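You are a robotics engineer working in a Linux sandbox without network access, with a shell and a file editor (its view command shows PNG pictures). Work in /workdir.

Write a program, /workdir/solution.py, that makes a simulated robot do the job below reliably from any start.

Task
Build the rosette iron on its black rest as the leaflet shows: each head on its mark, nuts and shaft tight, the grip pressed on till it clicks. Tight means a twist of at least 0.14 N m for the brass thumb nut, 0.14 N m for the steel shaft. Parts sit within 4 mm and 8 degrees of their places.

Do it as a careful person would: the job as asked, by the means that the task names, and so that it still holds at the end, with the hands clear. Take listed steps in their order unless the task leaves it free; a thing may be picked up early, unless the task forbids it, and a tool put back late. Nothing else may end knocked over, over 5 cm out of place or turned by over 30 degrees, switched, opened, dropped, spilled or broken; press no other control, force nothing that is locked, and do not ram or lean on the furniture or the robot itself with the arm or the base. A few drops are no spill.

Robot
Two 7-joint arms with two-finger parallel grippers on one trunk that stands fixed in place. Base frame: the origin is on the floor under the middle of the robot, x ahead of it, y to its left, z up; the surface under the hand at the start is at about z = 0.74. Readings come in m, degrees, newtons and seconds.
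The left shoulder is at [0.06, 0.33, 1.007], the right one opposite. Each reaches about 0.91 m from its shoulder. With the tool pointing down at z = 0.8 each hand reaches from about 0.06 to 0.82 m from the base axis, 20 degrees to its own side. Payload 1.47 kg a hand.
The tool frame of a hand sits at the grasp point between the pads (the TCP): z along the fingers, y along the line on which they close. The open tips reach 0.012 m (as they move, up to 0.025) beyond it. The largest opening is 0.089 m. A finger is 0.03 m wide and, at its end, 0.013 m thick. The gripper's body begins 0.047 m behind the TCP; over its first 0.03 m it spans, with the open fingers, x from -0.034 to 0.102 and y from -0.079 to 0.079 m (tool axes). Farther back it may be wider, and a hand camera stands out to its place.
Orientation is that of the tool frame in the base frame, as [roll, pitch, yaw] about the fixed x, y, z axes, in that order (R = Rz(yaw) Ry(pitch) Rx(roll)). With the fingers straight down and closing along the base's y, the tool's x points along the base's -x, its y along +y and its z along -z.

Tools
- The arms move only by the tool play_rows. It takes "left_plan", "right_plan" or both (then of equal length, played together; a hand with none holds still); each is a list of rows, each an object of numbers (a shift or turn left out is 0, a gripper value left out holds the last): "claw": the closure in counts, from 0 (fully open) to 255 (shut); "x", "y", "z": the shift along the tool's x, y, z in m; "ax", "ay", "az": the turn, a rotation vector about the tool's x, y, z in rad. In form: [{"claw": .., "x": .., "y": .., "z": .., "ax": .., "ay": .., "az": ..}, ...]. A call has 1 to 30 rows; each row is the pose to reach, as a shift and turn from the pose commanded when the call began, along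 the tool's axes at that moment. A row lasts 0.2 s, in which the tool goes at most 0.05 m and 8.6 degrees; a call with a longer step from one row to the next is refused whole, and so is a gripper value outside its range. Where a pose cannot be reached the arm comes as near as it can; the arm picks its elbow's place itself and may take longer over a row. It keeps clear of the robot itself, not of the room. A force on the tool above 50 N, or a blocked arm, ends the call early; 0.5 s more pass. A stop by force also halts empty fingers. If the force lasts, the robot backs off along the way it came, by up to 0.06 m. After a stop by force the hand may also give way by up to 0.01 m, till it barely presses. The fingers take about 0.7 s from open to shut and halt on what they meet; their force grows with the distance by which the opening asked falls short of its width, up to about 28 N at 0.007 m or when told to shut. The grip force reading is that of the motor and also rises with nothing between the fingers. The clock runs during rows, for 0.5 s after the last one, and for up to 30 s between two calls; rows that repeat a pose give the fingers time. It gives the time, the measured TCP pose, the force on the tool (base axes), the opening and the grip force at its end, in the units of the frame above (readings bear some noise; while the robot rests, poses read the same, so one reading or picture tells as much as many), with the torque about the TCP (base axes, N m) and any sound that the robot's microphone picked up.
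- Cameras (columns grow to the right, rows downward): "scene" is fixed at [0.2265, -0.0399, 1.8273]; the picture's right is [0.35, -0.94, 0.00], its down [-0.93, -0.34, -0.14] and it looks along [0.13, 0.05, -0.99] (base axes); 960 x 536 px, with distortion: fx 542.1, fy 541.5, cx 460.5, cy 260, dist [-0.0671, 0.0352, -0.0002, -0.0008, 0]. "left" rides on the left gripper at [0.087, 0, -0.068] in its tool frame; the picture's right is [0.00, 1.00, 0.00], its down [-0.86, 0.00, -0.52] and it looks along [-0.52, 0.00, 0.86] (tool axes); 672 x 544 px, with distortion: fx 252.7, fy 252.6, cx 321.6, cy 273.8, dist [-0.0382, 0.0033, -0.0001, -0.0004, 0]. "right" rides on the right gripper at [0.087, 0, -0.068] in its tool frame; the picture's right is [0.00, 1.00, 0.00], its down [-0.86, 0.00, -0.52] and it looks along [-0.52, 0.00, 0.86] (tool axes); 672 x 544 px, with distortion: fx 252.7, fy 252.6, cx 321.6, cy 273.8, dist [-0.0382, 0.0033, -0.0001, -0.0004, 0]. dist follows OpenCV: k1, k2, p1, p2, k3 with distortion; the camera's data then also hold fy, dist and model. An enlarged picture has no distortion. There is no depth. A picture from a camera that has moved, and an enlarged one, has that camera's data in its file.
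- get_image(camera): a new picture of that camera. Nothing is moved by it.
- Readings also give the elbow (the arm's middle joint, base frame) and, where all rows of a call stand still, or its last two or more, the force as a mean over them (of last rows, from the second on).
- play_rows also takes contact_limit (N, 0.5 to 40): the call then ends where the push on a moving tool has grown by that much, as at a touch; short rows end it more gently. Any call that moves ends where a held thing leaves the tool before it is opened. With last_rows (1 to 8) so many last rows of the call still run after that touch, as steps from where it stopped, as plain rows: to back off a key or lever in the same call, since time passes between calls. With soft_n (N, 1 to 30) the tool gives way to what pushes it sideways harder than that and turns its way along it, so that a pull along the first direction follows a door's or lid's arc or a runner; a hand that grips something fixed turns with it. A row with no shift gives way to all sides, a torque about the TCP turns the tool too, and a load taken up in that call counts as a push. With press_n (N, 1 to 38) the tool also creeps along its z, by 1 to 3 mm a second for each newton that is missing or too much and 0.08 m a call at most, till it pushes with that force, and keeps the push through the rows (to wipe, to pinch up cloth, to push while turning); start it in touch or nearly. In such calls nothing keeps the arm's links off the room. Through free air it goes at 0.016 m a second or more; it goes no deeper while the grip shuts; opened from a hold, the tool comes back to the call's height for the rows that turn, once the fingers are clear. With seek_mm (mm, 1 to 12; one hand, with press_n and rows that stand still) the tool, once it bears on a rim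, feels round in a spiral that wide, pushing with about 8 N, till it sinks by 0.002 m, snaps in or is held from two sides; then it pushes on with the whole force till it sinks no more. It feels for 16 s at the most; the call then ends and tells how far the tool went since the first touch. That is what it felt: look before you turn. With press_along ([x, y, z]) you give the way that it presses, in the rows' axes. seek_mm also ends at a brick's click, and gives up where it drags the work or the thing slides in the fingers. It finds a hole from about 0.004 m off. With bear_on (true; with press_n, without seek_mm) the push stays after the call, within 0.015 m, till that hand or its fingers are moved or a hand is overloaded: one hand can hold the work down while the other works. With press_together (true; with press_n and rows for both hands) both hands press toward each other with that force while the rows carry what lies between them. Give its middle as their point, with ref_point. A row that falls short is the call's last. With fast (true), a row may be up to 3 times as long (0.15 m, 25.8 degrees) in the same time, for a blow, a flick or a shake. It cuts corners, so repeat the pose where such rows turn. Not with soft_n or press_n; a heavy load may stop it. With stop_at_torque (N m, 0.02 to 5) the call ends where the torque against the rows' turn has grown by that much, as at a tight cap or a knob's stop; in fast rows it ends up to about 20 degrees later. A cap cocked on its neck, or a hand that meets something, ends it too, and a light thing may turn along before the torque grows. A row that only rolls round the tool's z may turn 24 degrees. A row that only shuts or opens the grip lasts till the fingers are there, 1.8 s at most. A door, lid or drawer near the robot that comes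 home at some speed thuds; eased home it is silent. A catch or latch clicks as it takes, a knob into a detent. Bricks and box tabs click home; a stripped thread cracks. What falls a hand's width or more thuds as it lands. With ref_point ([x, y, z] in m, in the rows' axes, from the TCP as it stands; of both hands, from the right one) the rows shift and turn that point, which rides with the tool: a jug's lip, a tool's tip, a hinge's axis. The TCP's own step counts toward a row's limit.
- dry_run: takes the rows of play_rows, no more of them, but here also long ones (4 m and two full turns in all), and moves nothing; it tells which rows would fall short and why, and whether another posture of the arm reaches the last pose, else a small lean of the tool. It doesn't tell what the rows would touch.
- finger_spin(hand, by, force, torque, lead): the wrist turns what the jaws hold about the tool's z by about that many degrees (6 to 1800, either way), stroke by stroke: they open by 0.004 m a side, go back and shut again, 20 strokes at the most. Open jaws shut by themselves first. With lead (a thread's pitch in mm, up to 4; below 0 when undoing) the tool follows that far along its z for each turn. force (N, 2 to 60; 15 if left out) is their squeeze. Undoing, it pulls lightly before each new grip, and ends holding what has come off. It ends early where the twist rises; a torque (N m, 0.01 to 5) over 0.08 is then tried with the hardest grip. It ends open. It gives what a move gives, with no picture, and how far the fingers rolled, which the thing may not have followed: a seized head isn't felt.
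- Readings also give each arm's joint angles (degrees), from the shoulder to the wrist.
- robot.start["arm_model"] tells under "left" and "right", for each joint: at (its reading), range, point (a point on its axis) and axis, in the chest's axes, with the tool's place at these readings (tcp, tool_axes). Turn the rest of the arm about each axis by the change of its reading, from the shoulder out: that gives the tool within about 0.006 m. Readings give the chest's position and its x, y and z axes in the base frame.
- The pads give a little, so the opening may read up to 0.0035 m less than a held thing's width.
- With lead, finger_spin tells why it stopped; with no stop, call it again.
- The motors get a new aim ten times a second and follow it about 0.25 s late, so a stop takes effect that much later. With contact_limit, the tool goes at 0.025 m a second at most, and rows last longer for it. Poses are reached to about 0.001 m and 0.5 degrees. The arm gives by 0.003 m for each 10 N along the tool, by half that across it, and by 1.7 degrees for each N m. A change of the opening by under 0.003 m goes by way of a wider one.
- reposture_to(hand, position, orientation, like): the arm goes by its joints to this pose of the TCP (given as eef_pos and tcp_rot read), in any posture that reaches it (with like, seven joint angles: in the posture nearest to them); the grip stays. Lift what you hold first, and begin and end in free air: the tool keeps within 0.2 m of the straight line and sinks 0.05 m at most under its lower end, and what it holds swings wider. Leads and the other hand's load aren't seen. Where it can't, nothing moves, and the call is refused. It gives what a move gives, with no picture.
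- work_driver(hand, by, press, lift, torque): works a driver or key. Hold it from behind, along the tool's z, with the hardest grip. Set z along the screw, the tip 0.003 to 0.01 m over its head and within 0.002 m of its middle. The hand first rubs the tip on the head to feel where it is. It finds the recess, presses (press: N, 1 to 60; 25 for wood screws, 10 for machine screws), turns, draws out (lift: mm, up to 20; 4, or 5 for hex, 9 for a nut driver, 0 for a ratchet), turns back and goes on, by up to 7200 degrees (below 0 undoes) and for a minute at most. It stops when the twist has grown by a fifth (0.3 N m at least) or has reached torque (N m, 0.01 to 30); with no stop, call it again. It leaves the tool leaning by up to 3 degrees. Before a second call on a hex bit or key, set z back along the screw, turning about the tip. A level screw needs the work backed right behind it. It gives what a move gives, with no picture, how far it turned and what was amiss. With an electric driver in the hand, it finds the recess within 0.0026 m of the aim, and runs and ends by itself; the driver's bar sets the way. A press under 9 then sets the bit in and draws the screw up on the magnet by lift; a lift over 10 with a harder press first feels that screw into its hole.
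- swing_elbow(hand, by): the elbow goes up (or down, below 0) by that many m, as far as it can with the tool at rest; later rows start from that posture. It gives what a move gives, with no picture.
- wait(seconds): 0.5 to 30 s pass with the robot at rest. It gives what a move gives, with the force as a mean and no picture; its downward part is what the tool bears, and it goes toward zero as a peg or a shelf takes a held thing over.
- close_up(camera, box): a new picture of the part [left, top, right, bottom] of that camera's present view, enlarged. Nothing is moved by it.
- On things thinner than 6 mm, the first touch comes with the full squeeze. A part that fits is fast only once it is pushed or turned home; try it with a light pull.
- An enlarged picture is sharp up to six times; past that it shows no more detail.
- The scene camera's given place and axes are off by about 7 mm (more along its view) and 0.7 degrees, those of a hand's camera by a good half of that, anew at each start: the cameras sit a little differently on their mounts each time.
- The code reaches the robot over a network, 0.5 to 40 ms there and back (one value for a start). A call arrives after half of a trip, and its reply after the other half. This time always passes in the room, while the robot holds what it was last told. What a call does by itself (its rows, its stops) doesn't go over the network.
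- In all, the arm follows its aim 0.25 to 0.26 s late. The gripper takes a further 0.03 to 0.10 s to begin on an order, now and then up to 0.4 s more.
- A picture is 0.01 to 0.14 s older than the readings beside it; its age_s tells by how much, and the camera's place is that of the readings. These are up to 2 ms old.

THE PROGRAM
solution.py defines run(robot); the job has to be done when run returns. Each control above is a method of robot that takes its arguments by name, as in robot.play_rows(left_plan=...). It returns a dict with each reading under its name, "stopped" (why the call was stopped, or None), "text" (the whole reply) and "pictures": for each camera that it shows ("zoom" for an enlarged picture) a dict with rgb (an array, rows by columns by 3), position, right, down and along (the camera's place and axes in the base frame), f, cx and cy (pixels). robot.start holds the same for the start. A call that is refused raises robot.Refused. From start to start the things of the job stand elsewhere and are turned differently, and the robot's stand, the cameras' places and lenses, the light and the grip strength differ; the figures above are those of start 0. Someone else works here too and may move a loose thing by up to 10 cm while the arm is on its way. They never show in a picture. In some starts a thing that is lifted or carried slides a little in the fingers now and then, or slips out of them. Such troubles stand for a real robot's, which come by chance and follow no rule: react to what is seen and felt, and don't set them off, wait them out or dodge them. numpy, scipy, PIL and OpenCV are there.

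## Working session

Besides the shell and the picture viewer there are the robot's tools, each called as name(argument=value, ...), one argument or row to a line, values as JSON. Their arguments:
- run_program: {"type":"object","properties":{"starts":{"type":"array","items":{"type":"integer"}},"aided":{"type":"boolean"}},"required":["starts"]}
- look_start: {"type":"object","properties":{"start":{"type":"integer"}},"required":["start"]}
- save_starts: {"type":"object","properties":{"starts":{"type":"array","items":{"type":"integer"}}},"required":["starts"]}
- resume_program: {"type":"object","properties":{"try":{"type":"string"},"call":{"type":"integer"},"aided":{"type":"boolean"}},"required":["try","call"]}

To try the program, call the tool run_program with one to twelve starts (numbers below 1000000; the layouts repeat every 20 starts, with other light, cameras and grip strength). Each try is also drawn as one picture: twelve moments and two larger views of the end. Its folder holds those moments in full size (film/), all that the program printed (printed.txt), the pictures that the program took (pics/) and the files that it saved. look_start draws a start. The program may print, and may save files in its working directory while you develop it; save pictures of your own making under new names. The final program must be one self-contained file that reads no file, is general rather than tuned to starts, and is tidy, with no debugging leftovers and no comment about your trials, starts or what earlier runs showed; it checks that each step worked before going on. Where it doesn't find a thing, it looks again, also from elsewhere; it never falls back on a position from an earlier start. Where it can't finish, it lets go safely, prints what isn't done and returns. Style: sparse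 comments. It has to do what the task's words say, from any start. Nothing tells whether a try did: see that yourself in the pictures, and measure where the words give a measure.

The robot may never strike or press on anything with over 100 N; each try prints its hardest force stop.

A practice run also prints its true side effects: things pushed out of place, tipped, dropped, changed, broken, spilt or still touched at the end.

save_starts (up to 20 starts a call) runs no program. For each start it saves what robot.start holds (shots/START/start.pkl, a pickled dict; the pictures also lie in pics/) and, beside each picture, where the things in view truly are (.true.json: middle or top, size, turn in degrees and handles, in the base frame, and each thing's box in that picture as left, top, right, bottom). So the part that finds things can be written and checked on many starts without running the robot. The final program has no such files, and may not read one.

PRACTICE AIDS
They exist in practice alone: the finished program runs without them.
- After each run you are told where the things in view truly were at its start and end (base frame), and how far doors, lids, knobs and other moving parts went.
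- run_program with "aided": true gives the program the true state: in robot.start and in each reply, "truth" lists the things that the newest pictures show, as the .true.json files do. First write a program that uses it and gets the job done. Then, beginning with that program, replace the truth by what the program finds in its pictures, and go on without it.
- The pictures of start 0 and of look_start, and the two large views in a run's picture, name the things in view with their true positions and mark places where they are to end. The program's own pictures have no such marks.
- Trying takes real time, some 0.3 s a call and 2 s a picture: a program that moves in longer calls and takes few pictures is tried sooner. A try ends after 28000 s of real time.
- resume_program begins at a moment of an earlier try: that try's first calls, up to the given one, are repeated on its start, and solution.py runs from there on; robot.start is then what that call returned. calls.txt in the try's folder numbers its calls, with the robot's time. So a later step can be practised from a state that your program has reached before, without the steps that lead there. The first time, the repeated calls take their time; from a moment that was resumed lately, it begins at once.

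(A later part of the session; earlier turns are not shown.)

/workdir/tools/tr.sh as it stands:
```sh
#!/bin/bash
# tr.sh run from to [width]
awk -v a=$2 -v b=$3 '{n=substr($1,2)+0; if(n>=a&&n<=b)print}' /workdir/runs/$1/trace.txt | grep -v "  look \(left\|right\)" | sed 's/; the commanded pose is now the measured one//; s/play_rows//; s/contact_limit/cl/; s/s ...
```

```bash
cd /workdir; tools/tr.sh 020_start64 143 156 330
```

```text
[143 230] stock None 0 nut 0.340 -0.110 t0 2.00, nut 0.676 -0.272 t0 2.00, cross 0.508 -0.289 t1 2.03, shaft 0.585 -0.242 t0 1.24, nut 0.426 -0.405 t0 2.00, nut 0.633 -0.349 t0 1.97, guard 0.372 -0.247 t2 1.80, grip 0.421 -0.332 t0 1.57, heart 0.605 0.069 t0 1.76, star 0.585 0.120 t105 1.15
[144 234] l 12 [478.4 196.4 834.2] [179.4, -56.9, -35.1] F [-0.1, 0.1, 0.0] Mz -0.03 gap 0.0359 q [31, 0, -19, 154, 142, 34, -160] 
[145 236] l 3 [478.5 196.3 834.3] [179.4, -56.9, -35.1] F [-0.2, 0.8, -0.4] Mz -0.03 gap 0.0359 q [31, 0, -19, 154, 142, 34, -160] 
[146 237] l 3 [474.9 199.4 833.4] [-179.4, -57.2, -36.6] F [-0.2, -0.1, 0.7] Mz 0.0 gap 0.0359 q [30, -1, -19, 155, 142, 34, -162] 
[147 237] measure star [585.3 120.2 765.5] yaw -102.6 tilt 107.5 score 0.41 ERR [-1.5 -0.8 -2.5] tyaw 24.6 ttilt 108
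[148 239] l 5 [ 475. 198. 1009.7] [-179.4, -56.7, -37.0] F [-0.2, -0.5, -0.7] Mz 0.0 gap 0.0359 q [46, -33, -22, 156, 82, 1, -97] the left forearm leant on something, up to 37 N | stop 5 : the arm was blocked (forearm on something outside)
[148 239] TROUBLE the star head on its mark: the left arm did not get through: stop 5 : the arm was blocked (forearm on something outside)
[148 239] STEP place star
[149 242] l 9 [527. 162.3 960.3] [-180.0, 0.1, -34.9] F [1.0, 0.6, -0.6] Mz -0.01 gap 0.0359 q [3, 6, 18, 112, -2, 63, -14] 
[150 242] stock None 0 nut 0.340 -0.110 t0 2.00, nut 0.676 -0.272 t0 2.00, cross 0.508 -0.289 t1 2.03, shaft 0.585 -0.242 t0 1.24, nut 0.426 -0.405 t0 2.00, nut 0.633 -0.349 t0 1.97, guard 0.372 -0.247 t2 1.80, grip 0.421 -0.332 t0 1.57, heart 0.605 0.069 t0 1.77, star 0.585 0.120 t108 1.18
[151 245] l 10 [497.6 181. 829.4] [180.0, -47.8, -35.4] F [0.0, -0.6, -0.1] Mz 0.03 gap 0.0359 q [13, 4, 4, 144, 138, 19, -152] 
[152 245] measure star [585. 120.3 765.8] yaw -102.9 tilt 107.5 score 0.45 ERR [-1.7 -0.7 -2.1] tyaw 24.9 ttilt 108
[153 248] l 8 [525.2 161.2 830.4] [179.9, -29.3, -35.1] F [-0.4, 0.1, 0.1] Mz 0.04 gap 0.0359 q [21, 9, 4, 140, 63, 5, -72] 
[154 249] l 3 [525.2 161.2 830.4] [179.9, -29.3, -35.1] F [-0.3, -0.9, -0.1] Mz -0.01 gap 0.0359 q [21, 9, 4, 140, 63, 5, -72] 
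[156 253] l 17 {'cl': 4} [552. 144.4 775.7] [179.9, -29.3, -35.1] F [0.1, -0.5, 0.7] Mz -0.05 gap 0.0359 q [15, 24, 13, 128, 84, 0, -94] 
```

```bash
cd /workdir; tools/tr.sh 020_start61 150 215 260 | grep -v " stock None" | head -90
```

```text
[150 253] measure cross [484.1 -15.4 748. ] yaw 11.6 tilt 0.0 score 0.67 ERR [0.1 0.6 0. ] tyaw 0.4 ttilt 0
[151 254] l 3 [484.1 -15.6 814.7] [-179.8, 0.0, 11.4] F [0.0, -0.2, 0.2] Mz 0.02 gap 0.0396 q [50, 26, -12, 109, 7, 46, 46] 
[152 257] l 9 {'cl': 4} [485. -15.6 778.9] [-179.8, 0.0, 11.5] F [1.0, 0.1, -0.3] Mz 0.02 gap 0.0396 q [49, 30, -11, 110, 8, 41, 45] 
[153 258] l 1 [484.9 -15.7 778.9] [-179.8, 0.0, 11.5] F [0.2, -0.3, 0.5] Mz 0.03 gap 0.02 q [49, 30, -11, 110, 8, 41, 45] 
[153 258] picked left cross [-0.8 0.3 30.9] yaw -0.1 tilt 180.0 lean 0
[153 258] DROP cross row 4
[154 260] l 7 [500.7 140.2 892.6] [179.8, -0.2, 0.0] F [0.5, 0.1, 0.7] Mz 0.02 gap 0.0 q [39, 7, -16, 122, 3, 51, 21] 
[155 261] l 1 [500.7 140.1 892.6] [179.8, -0.2, 0.0] F [0.7, 0.1, 0.6] Mz -0.05 gap 0.0 q [39, 7, -16, 122, 3, 51, 21] 
[155 261] TROUBLE the cross on the studs: the cross slipped (made)
[156 261] l 1 [500.7 140.1 892.6] [179.8, -0.2, 0.0] F [-0.4, -0.5, 0.2] Mz 0.0 gap 0.0 q [39, 7, -16, 122, 3, 51, 21] 
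[157 263] l 4 [458.8 140.6 952.1] [-179.8, 0.1, 0.0] F [-0.1, 0.1, 0.4] Mz 0.01 gap 0.0 q [40, -4, -14, 124, -1, 60, 27] 
[158 263] locate flower True [539.1 181.3 749.2] yaw 60.5 tilt 0.1 score 0.62 ERR [-0.8 0.3 0.2] tyaw 0.5 ttilt 0
[158 263] sits True flower [-0.3 0.8 0.3] yaw 60.5 tilt 0.1 ERR [-0.8 0.3 0.2] tyaw 0.5 ttilt 0
[158 263] locate wheel True [539.9 101.6 749. ] yaw 42.1 tilt 0.2 score 0.61 ERR [ 0. 0.7 -0. ] tyaw -0.1 ttilt 0
[158 263] sits True wheel [0.4 1.1 0.1] yaw 42.0 tilt 0.2 ERR [ 0. 0.7 -0. ] tyaw -0.1 ttilt 0
[158 263] locate star True [459.6 181.7 749. ] yaw 71.9 tilt 0.2 score 0.60 ERR [1.6 1.6 0. ] tyaw 0.1 ttilt 0
[158 263] sits True star [0.1 1.2 0.2] yaw 71.9 tilt 0.2 ERR [1.6 1.6 0. ] tyaw 0.1 ttilt 0
[158 263] locate heart True [459.1 101. 749. ] yaw -0.1 tilt 0.2 score 0.51 ERR [5.1 1.1 0. ] tyaw 0.1 ttilt 0
[158 263] sits True heart [-0.5 0.5 0.2] yaw -0.1 tilt 0.2 ERR [5.1 1.1 0. ] tyaw 0.1 ttilt 0
[158 263] stock cross 0 cross 0.491 0.052 t11 2.03
[158 263] LOST cross truth [([0.491, 0.048, 0.773], 11)] known [([0.491, 0.049, 0.772], 11, np.float64(2.03))]
[158 263] STEP place cross
[159 267] l 12 [485.7 90.8 975.3] [179.8, 0.2, -81.7] F [0.0, -0.8, 0.2] Mz -0.01 gap 0.0 q [41, 4, -12, 111, 1, 65, -53] 
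[161 269] l 7 [492.5 40.1 825.2] [-179.5, 11.4, -81.5] F [0.0, 0.1, 0.7] Mz -0.02 gap 0.0399 q [48, 26, -12, 107, -4, 56, -43] 
[162 269] measure cross [490.8 51.4 757.9] yaw 8.2 tilt 11.8 score 0.64 ERR [ 0.1 0.3 -0.5] tyaw -0.2 ttilt 11
[163 271] l 3 [492.4 38.1 825.6] [-179.4, 11.4, -81.5] F [0.0, 0.1, -0.2] Mz 0.02 gap 0.0399 q [48, 26, -12, 107, -4, 56, -42] 
[164 273] l 10 {'cl': 4} [490.4 45.4 787.7] [-179.3, 11.8, -82.0] F [-0.3, 0.6, 0.2] Mz -0.01 gap 0.0399 q [47, 29, -12, 109, -4, 50, -42] 
[165 274] l 1 [490.3 45.3 788.8] [-179.3, 11.8, -81.9] F [0.2, 0.5, 1.2] Mz 0.01 gap 0.02 q [47, 29, -12, 109, -4, 51, -42] 
[165 274] picked left cross [ 0.5 0.3 31.5] yaw -90.3 tilt 180.0 lean 12
[166 276] l 9 [498.3 142.8 878.8] [-180.0, 0.1, -90.2] F [0.1, -0.7, -1.7] Mz -0.01 gap 0.02 q [36, 8, -14, 123, 2, 49, -69] 
[167 278] l 3 [498.4 142.7 878.9] [-180.0, 0.1, -90.2] F [-0.1, 0.7, -2.6] Mz 0.01 gap 0.02 q [36, 8, -14, 123, 2, 49, -69] 
[168 278] prior [ 0.5 0.3 31.5] yaw -90.3 tilt 180.0
[168 278] hold cross [ 1.7 0.3 31.3] yaw -90.2 tilt 179.7 score 1.34 ERR [-1.2 -0. -0.2] tyaw -0.0 ttilt 0
[168 278] locate flower False [539.1 181.3 749.2] yaw 60.5 tilt 0.1 score 0.14 ERR [-0.8 0.3 0.2] tyaw 0.5 ttilt 0
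[168 278] locate wheel True [539.7 101.1 749. ] yaw 42.1 tilt 0.0 score 0.69 ERR [-0.3 0.1 0. ] tyaw -0.1 ttilt 0
[168 278] locate star False [459.6 181.7 749. ] yaw 71.9 tilt 0.2 score 0.11 ERR [1.6 1.6 0. ] tyaw 0.1 ttilt 0
[168 278] locate heart True [458.8 100.4 749.1] yaw 0.0 tilt 0.1 score 0.66 ERR [4.8 0.5 0.1] tyaw -0.0 ttilt 0
[168 278] insert at [499.3 141.1 794.9] yaw 0.0 tilt 0.0
[169 279] l 3 [498.4 142.7 878.9] [-180.0, 0.1, -90.2] F [0.6, -0.2, -2.0] Mz -0.01 gap 0.02 q [36, 8, -14, 123, 2, 49, -69] 
[170 286] l 30 {'cl': 3} [500.2 142.9 826.3] [179.7, 0.4, -90.2] F [0.8, -0.1, -2.1] Mz -0.01 gap 0.02 q [39, 14, -16, 125, 5, 42, -71] stop 30 : TOUCH got
[170 286] inserted cross 0.1
[171 286] l 1 [500.5 142.8 826.5] [179.7, 0.4, -90.2] F [0.4, -0.2, 0.0] Mz -0.02 gap 0.0324 q [39, 14, -16, 125, 5, 42, -71] 
[172 288] l 4 [500.5 142.3 871.9] [179.7, 0.4, -90.2] F [-0.2, 0.1, 0.2] Mz 0.0 gap 0.0324 q [39, 9, -16, 123, 3, 49, -69] 
[172 288] released cross [499.7 141.4 795. ] yaw 0.0 tilt 0.3 lean 0
[173 288] sits True cross [0.2 0.6 0.2] yaw 0.1 tilt 0.2 ERR [-0.4 -0.3 0.1] tyaw -0.1 ttilt 0
[173 288] DONE cross cpu 58
[173 288] STEP place flower nut
[174 292] l 13 [428.1 139.8 953.1] [179.8, -0.1, 179.9] F [-0.1, -0.6, -0.1] Mz 0.0 gap 0.0324 q [40, -10, -12, 129, -2, 60, -151] 
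[176 294] l 7 [383. 144. 814.6] [180.0, 0.0, 180.0] F [-0.5, 0.5, 0.2] Mz 0.0 gap 0.0362 q [41, -2, -11, 148, -1, 34, -150] 
[177 294] measure nut [384.5 142.8 739.2] yaw -140.8 tilt 0.0 score 0.40 ERR [-0.5 0.8 -0.8] tyaw 0.0 ttilt 0
[178 301] l 4 [384.7 143.7 814.5] [180.0, 0.0, -171.1] F [0.4, 0.4, 0.2] Mz 0.0 gap 0.0362 q [40, -2, -10, 148, -1, 34, -141] 
[179 304] l 13 {'cl': 4} [384.7 143.5 766.1] [180.0, 0.0, -171.1] F [0.0, -0.2, 0.2] Mz 0.01 gap 0.0362 q [40, 7, -10, 149, 3, 25, -143] 
[180 305] l 1 [384.5 143.6 766. ] [180.0, 0.0, -171.1] F [-0.4, -0.2, 0.6] Mz 0.0 gap 0.0203 q [40, 7, -10, 149, 3, 25, -143] 
[180 305] picked left nut [ 0.2 0.3 26.8] yaw -30.3 tilt 180.0 lean 0
[180 305] DROP nut row 4
[181 308] l 7 [500. 172.3 888.5] [179.8, -0.3, -155.4] F [-0.4, -0.2, -0.4] Mz 0.0 gap 0.0 q [38, 6, -18, 124, 2, 51, -138] heard: thud
[182 308] l 1 [500. 172.5 888.4] [179.9, -0.2, -155.5] F [0.0, -0.2, -0.2] Mz 0.0 gap 0.0 q [38, 6, -18, 124, 2, 51, -138] 
[182 308] TROUBLE a nut on the flower head: the nut slipped (made)
[183 309] l 1 [500. 172.4 888.5] [179.9, -0.2, -155.5] F [0.2, -0.5, -0.4] Mz 0.02 gap 0.0 q [38, 6, -18, 124, 2, 51, -138] 
[184 310] l 4 [536. 156.3 952.5] [-179.9, 0.3, -155.5] F [-0.3, 0.1, 0.8] Mz -0.01 gap 0.0 q [37, 8, -18, 110, 3, 62, -137] 
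[185 310] stock nut 0 nut 0.794 -0.110 t0 2.00, nut 0.721 -0.140 t0 2.00, nut 0.550 -0.205 t0 2.00, nut 0.407 0.186 t0 1.36
[185 310] LOST nut truth [([0.549, -0.204, 0.754], 0), ([0.405, 0.183, 0.75], 90), ([0.796, -0.11, 0.746], 0), ([0.721, -0.14, 0.746], 0)] known [([0.794, -0.11, 0.75], 0, np.float64(2.0)), ([0.721, -0.14, 0.75], 0, np.float64(2.0)), ([0.55, -0.205, 0.75], 0, 
[185 310] STEP place flower nut
[186 317] l 20 [368.3 196.6 953.5] [-179.8, 0.0, -15.1] F [-0.3, -0.4, 0.3] Mz 0.02 gap 0.0 q [30, -26, -5, 144, -3, 62, 11] 
[188 320] l 7 [406.4 186.8 816.5] [-179.9, 0.0, -15.0] F [-0.3, -0.1, 0.4] Mz 0.0 gap 0.0361 q [29, -2, -6, 148, -1, 34, 8] 
[189 320] measure nut [410.4 186.7 751.3] yaw -141.4 tilt 89.2 score 0.38 ERR [0.5 0.2 1.4] tyaw 0.0 ttilt 90
[189 320] TROUBLE a nut on the flower head: the left hand has no room or reach there
[189 320] STEP place flower nut
[190 329] l 13 [ 423.4 480.8 1040.4] [179.9, -0.2, -0.1] F [0.0, -1.1, 0.0] Mz -0.02 gap 0.0361 q [12, -20, -29, 122, -10, 75, -14] 
[191 330] l 3 [ 423.4 480.5 1040.3] [179.9, -0.2, -0.1] F [-0.1, 0.0, 0.4] Mz -0.01 gap 0.0361 q [12, -20, -29, 122, -10, 75, -14] 
[192 331] l 3 [ 419.1 480.1 1040.3] [179.9, -0.2, -0.1] F [0.0, 0.3, -0.2] Mz 0.0 gap 0.0361 q [11, -20, -29, 123, -10, 76, -14] 
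[193 335] r 11 [ 681. -147.8 952. ] [-180.0, -0.2, 15.2] F [-0.6, -0.6, -0.6] Mz 0.0 gap 0.0889 q [-5, 42, 35, 66, -23, 78, 12] 
[194 336] r 3 [ 680.9 -147.9 952.2] [-180.0, -0.2, 15.2] F [0.0, 0.3, 0.0] Mz 0.0 gap 0.0889 q [-5, 42, 35, 66, -23, 78, 12] 
[196 338] r 7 [ 722.2 -141. 814.9] [-180.0, -0.1, 15.2] F [-0.6, 0.1, 0.0] Mz 0.02 gap 0.0363 q [-1, 59, 32, 59, -29, 69, 13] 
[197 338] measure nut [ 721.5 -140. 739.6] yaw 0.1 tilt 0.0 score 0.50 ERR [ 0.5 0. -0.4] tyaw 0.0 ttilt 0
[198 345] r 3 [ 721.5 -140.2 815.3] [-180.0, -0.1, 15.2] F [1.0, -0.3, -0.1] Mz 0.0 gap 0.0363 q [-1, 59, 32, 60, -29, 69, 13] 
[199 348] r 13 {'cl': 4} [ 721.6 -139. 768.1] [-180.0, -0.1, 15.2] F [-0.9, -0.1, -0.3] Mz -0.02 gap 0.0363 q [0, 62, 31, 60, -30, 64, 14] 
[200 349] r 1 [ 721.6 -138.9 768.4] [-180.0, -0.1, 15.2] F [0.3, 0.8, 0.8] Mz 0.01 gap 0.0213 q [0, 62, 31, 60, -30, 64, 14] 
[200 349] picked right nut [-0.4 0. 28.8] yaw 15.1 tilt 179.9 lean 0
[201 356] r 15 [620.8 -7.7 829.5] [-179.7, -0.3, 59.8] F [-0.2, 0.7, -0.4] Mz 0.02 gap 0.0213 q [3, 50, 40, 77, -33, 65, -13] 
[202 357] r 3 [620.9 -7.7 829.7] [-179.7, -0.3, 59.8] F [-0.1, 0.0, 0.4] Mz 0.03 gap 0.0213 q [3, 50, 40, 77, -33, 65, -13] 
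[203 358] r 3 [619.7 -9.8 826.4] [179.8, -0.1, 59.8] F [-0.4, 0.5, 0.5] Mz 0.01 gap 0.0213 q [3, 50, 40, 78, -34, 64, -12] 
[204 358] prior [-0.4 0. 28.8] yaw 15.1 tilt 179.9
[204 358] hold nut [-0.5 0.7 28.4] yaw 15.1 tilt 179.6 score 1.88 ERR [0.6 0. 0. ] tyaw -0.0 ttilt 1
[205 365] r 29 {'cl': 3} [618.9 -9.1 776.1] [179.8, -0.1, 59.8] F [-0.5, 0.5, 0.5] Mz -0.03 gap 0.0213 q [3, 55, 39, 79, -37, 59, -10] stop 27 : TOUCH got
[206 366] r 1 [618.9 -9.2 776. ] [179.8, -0.1, 59.8] F [-0.4, -0.3, 0.2] Mz 0.02 gap 0.0332 q [3, 55, 39, 79, -37, 59, -10] 
[207 367] r 5 [620.2 -9.8 826.7] [179.8, -0.1, 59.8] F [0.1, 0.0, 0.8] Mz -0.01 gap 0.0332 q [2, 50, 41, 78, -34, 64, -12] 
[207 367] released nut [619.4 -9.9 747.7] yaw 44.7 tilt 0.3 lean 0
[208 371] r 15 [ 418.6 -338.4 1039. ] [-180.0, 0.2, -0.1] F [-0.1, 0.8, -0.2] Mz 0.0 gap 0.0332 q [-39, -28, 30, 127, 14, 78, -14] 
[209 375] l 17 [597.3 -44. 956.3] [-179.9, -0.2, 59.8] F [-0.2, -1.0, 0.2] Mz -0.02 gap 0.0361 q [35, 40, 0, 62, 0, 78, 95] 
```

View /workdir/runs/020_start64/film.png

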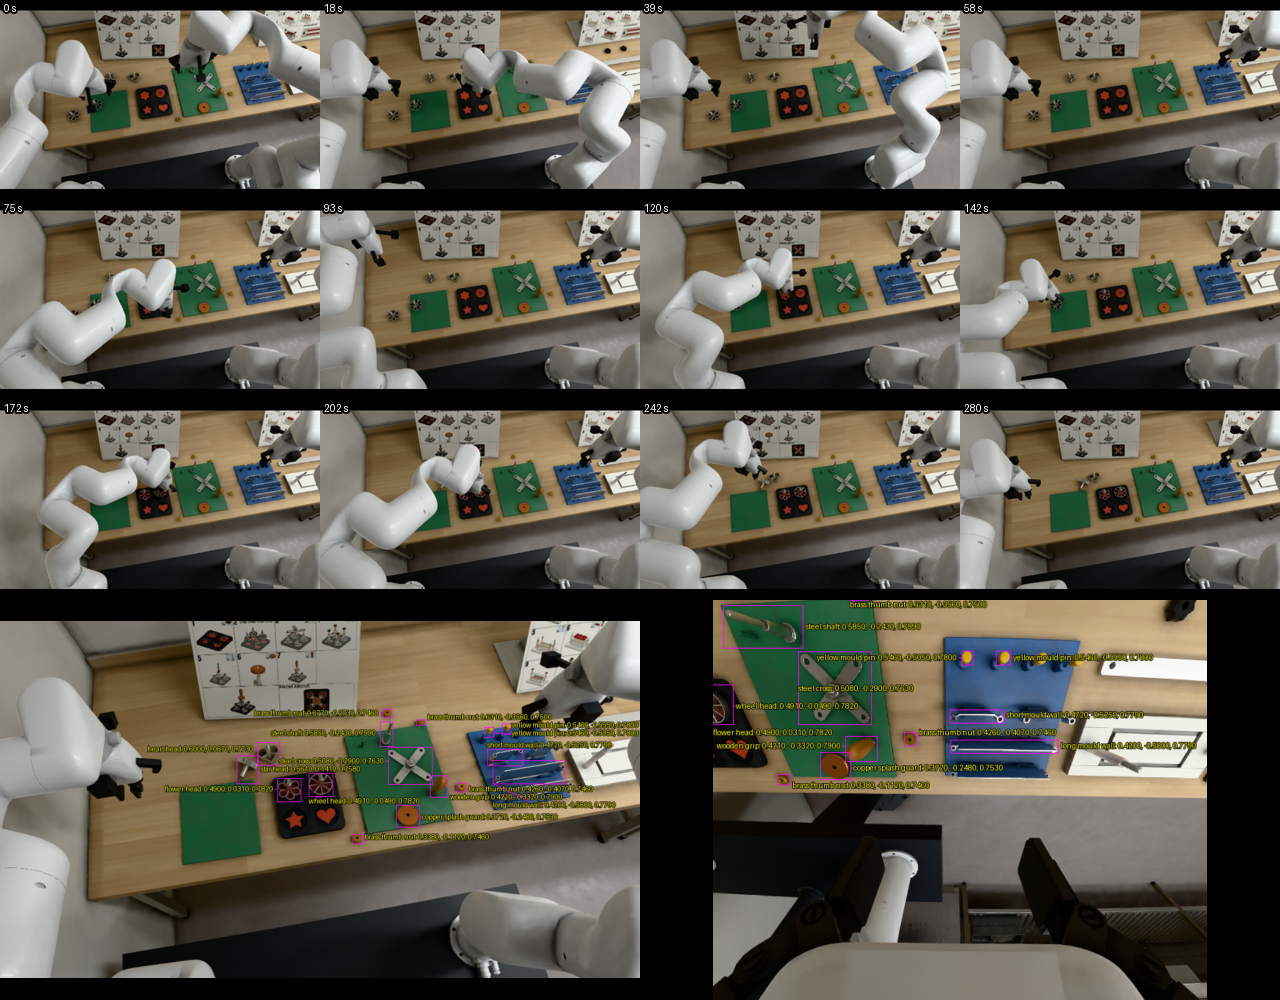

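```bash
cd /workdir; tools/tr.sh 020_start62 360 400 220 | head -70
```

```text
[360 770] r 16 {'stop_at_torque': 0.2} [490.9 -48.9 827.6] [180.0, -0.2, -16.9] F [0.2, 1.1, -0.5] Mz -0.07 gap 0.0205 q [39, 19, -6, 117, 3, 44, 48] stop 5 : the torque grew by the amount asked
[361 771] r 2 [490.9 -48.9 827.6] [180.0, -0.2, -16.8] F [-0.5, -0.6, -0.2] Mz -0.01 gap 0.0304 q [39, 19, -6, 117, 3, 44, 48] 
[362 771] HEAD wheel r 0.6 [-89.0, 128.0]
[363 772] r 4 [490.9 -49.1 857.9] [180.0, -0.2, -16.8] F [0.3, 0.5, 0.3] Mz 0.02 gap 0.0307 q [39, 16, -6, 116, 2, 48, 48] 
[363 772] DONE wheel nut cpu 141
[363 772] STEP place shaft
[364 775] r 9 [ 553.4 -236.2 1000.3] [179.8, 0.0, -29.6] F [0.1, -0.3, -0.9] Mz 0.01 gap 0.0307 q [26, 5, -16, 105, 1, 70, 39] 
[365 775] stock None 0 guard 0.630 -0.056 t2 1.39, shaft 0.588 -0.256 t0 1.28, grip 0.594 0.034 t1 1.31
[366 778] r 6 [ 587.4 -256.2 885.6] [-179.5, 0.1, -29.5] F [-0.2, -0.4, 0.6] Mz -0.01 gap 0.0356 q [22, 17, -16, 110, 6, 54, 33] 
[367 778] measure shaft [ 587.2 -256.4 748.7] yaw 0.3 tilt 0.0 score 0.41 ERR [ 0.2 -0.4 0.7] tyaw 0.0 ttilt 0
[368 780] r 3 [ 587.4 -256.3 885.7] [-180.0, 0.1, -29.5] F [-0.1, 0.1, 0.3] Mz 0.03 gap 0.0356 q [22, 17, -16, 109, 6, 54, 33] 
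[369 784] r 19 {'cl': 4} [ 587.8 -256.5 812.6] [-180.0, 0.2, -29.6] F [-0.1, -0.3, -1.0] Mz 0.0 gap 0.0356 q [21, 24, -14, 113, 9, 44, 32] 
[370 785] r 1 [ 587.8 -256.5 812.7] [-180.0, 0.2, -29.6] F [0.3, 0.3, 0.0] Mz -0.02 gap 0.0128 q [21, 24, -14, 113, 9, 44, 32] 
[370 785] picked right shaft [-0.3 0.1 64. ] yaw -29.9 tilt 179.8 lean 0
[370 785] DROP shaft row 3
[371 788] r 6 [ 536.5 -163.3 925.9] [-179.9, 0.1, -13.0] F [-0.4, 0.9, -0.6] Mz 0.0 gap 0.0 q [28, 9, -10, 113, 2, 58, 31] heard: thud
[372 788] r 1 [ 536.6 -163.2 925.9] [-179.9, 0.1, -13.0] F [-0.5, 0.2, -0.6] Mz 0.04 gap 0.0 q [28, 9, -10, 113, 2, 58, 31] 
[372 788] TROUBLE the shaft on the cross: the shaft slipped (made)
[373 789] r 1 [ 536.6 -163.2 926. ] [-179.8, 0.1, -13.0] F [1.3, 0.5, 0.3] Mz 0.0 gap 0.0 q [28, 9, -10, 113, 2, 58, 31] 
[374 790] r 5 [ 554.3 -240.1 1013.6] [179.9, 0.0, -13.0] F [1.0, -0.4, 0.2] Mz -0.03 gap 0.0 q [23, 5, -13, 104, 1, 72, 22] 
[375 790] stock shaft 0 shaft 0.651 -0.360 t88 1.08
[375 790] LOST shaft truth [([0.641, -0.292, 0.753], 100)] known [([0.602, -0.373, 0.758], 88, np.float64(1.08))]
[375 790] STEP place shaft
[376 800] r 6 [ 565.6 -383.2 960.7] [-179.9, 0.0, 15.2] F [-0.5, -0.2, -0.5] Mz 0.01 gap 0.0 q [12, 8, -19, 109, 3, 64, -23] 
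[377 801] r 3 [ 565.6 -382.9 960.9] [-179.9, 0.0, 15.2] F [0.1, 0.4, 0.1] Mz 0.01 gap 0.0 q [12, 8, -19, 109, 3, 64, -23] 
[378 801] stock None 0 guard 0.630 -0.056 t2 1.39, grip 0.594 0.034 t1 1.31
[379 803] r 4 [ 576.6 -384.1 1012.5] [-179.9, 0.0, 15.2] F [-0.4, 0.1, 0.6] Mz -0.01 gap 0.0 q [11, 9, -18, 99, 3, 72, -23] 
[380 803] stock shaft 0 shaft 0.605 -0.269 t108 1.05
[380 803] LOST shaft truth [([0.641, -0.292, 0.753], 100)] known [([0.646, -0.296, 0.763], 108, np.float64(1.05))]
[380 803] TROUBLE the shaft on the cross: the shaft is not where it was
[380 803] STEP place shaft
[381 814] r 19 [ 679.6 -318.6 965.2] [-179.9, 0.0, 147.1] F [-0.3, 0.4, -0.4] Mz 0.01 gap 0.0 q [3, 30, -3, 76, 1, 74, -147] 
[382 814] stock None 0 guard 0.630 -0.056 t2 1.39, grip 0.594 0.034 t1 1.31
[383 816] r 4 [ 668.4 -310.2 1012.3] [-179.9, 0.0, 147.0] F [0.0, -0.5, 0.4] Mz 0.0 gap 0.0 q [4, 28, -2, 72, 1, 80, -146] 
[384 816] stock shaft 4 
[384 816] LOST shaft truth [([0.641, -0.292, 0.753], 100)] known []
[385 825] r 9 [ 605.3 -507.4 912.6] [-180.0, 0.1, 127.2] F [0.5, 0.4, 0.4] Mz -0.01 gap 0.0 q [-8, 23, -12, 97, 5, 61, -149] 
[386 825] stock shaft 4 
[386 825] LOST shaft truth [([0.641, -0.292, 0.753], 100)] known []
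[387 835] r 8 [ 640.7 -289.2 913.2] [179.9, 0.0, 147.2] F [0.2, -1.0, 0.6] Mz -0.02 gap 0.0 q [5, 24, -2, 94, 1, 62, -144] 
[388 835] stock shaft 4 
[388 835] LOST shaft truth [([0.641, -0.292, 0.753], 100)] known []
[388 835] TROUBLE the shaft on the cross: the shaft is not where it was
[388 835] STEP place shaft
[389 844] r 15 [ 515.4 -173.2 965.8] [-180.0, -0.2, 25.4] F [0.8, -0.6, -0.3] Mz -0.01 gap 0.0 q [24, 2, -5, 115, 0, 63, -6] 
[390 848] r 15 [ 405.4 -71.1 1011.4] [-179.8, 0.0, -79.8] F [0.7, 0.1, 0.4] Mz -0.01 gap 0.0 q [28, -9, 8, 119, 1, 70, 116] 
[391 848] stock shaft 4 
[391 848] LOST shaft truth [([0.641, -0.292, 0.753], 100)] known []
[392 857] r 7 [ 605.7 -72.3 1012.4] [-179.9, -0.1, -79.9] F [-0.2, -1.1, 0.4] Mz -0.03 gap 0.0 q [26, 26, -1, 75, 0, 79, 105] 
[393 857] stock shaft 0 shaft 0.700 -0.190 t93 1.05
[393 857] LOST shaft truth [([0.641, -0.292, 0.753], 100)] known [([0.705, -0.139, 0.753], 93, np.float64(1.05))]
[394 870] r 6 [ 697.3 -100.2 955.1] [-179.9, -0.1, -79.9] F [-0.2, 0.1, -0.2] Mz 0.02 gap 0.0 q [21, 48, -2, 49, 1, 83, 99] 
[395 870] stock None 0 guard 0.629 -0.056 t2 1.47, grip 0.594 0.034 t1 1.31
[396 873] r 11 [ 680.1 -130.1 1012. ] [179.7, -0.2, -19.8] F [-0.1, 0.1, -0.2] Mz 0.02 gap 0.0 q [14, 41, 7, 52, -5, 88, 40] 
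[397 873] stock shaft 0 shaft 0.609 -0.148 t98 1.35
[397 873] LOST shaft truth [([0.641, -0.292, 0.753], 100)] known [([0.62, -0.198, 0.774], 98, np.float64(1.35))]
[397 873] TROUBLE the shaft on the cross: the shaft is not where it was
[397 873] STEP place shaft
[398 884] r 10 [ 611.2 -157.8 977.2] [-179.9, -0.1, -78.1] F [0.7, 0.3, -0.3] Mz 0.02 gap 0.0 q [19, 21, -2, 88, 1, 71, 95] 
[399 884] stock None 0 guard 0.629 -0.056 t2 1.49, grip 0.594 0.034 t1 1.31
[400 886] r 3 [ 612.6 -166.5 1012.5] [-179.9, -0.1, -78.1] F [0.3, -1.1, -0.8] Mz 0.05 gap 0.0 q [18, 20, -2, 84, 1, 76, 94] 
```

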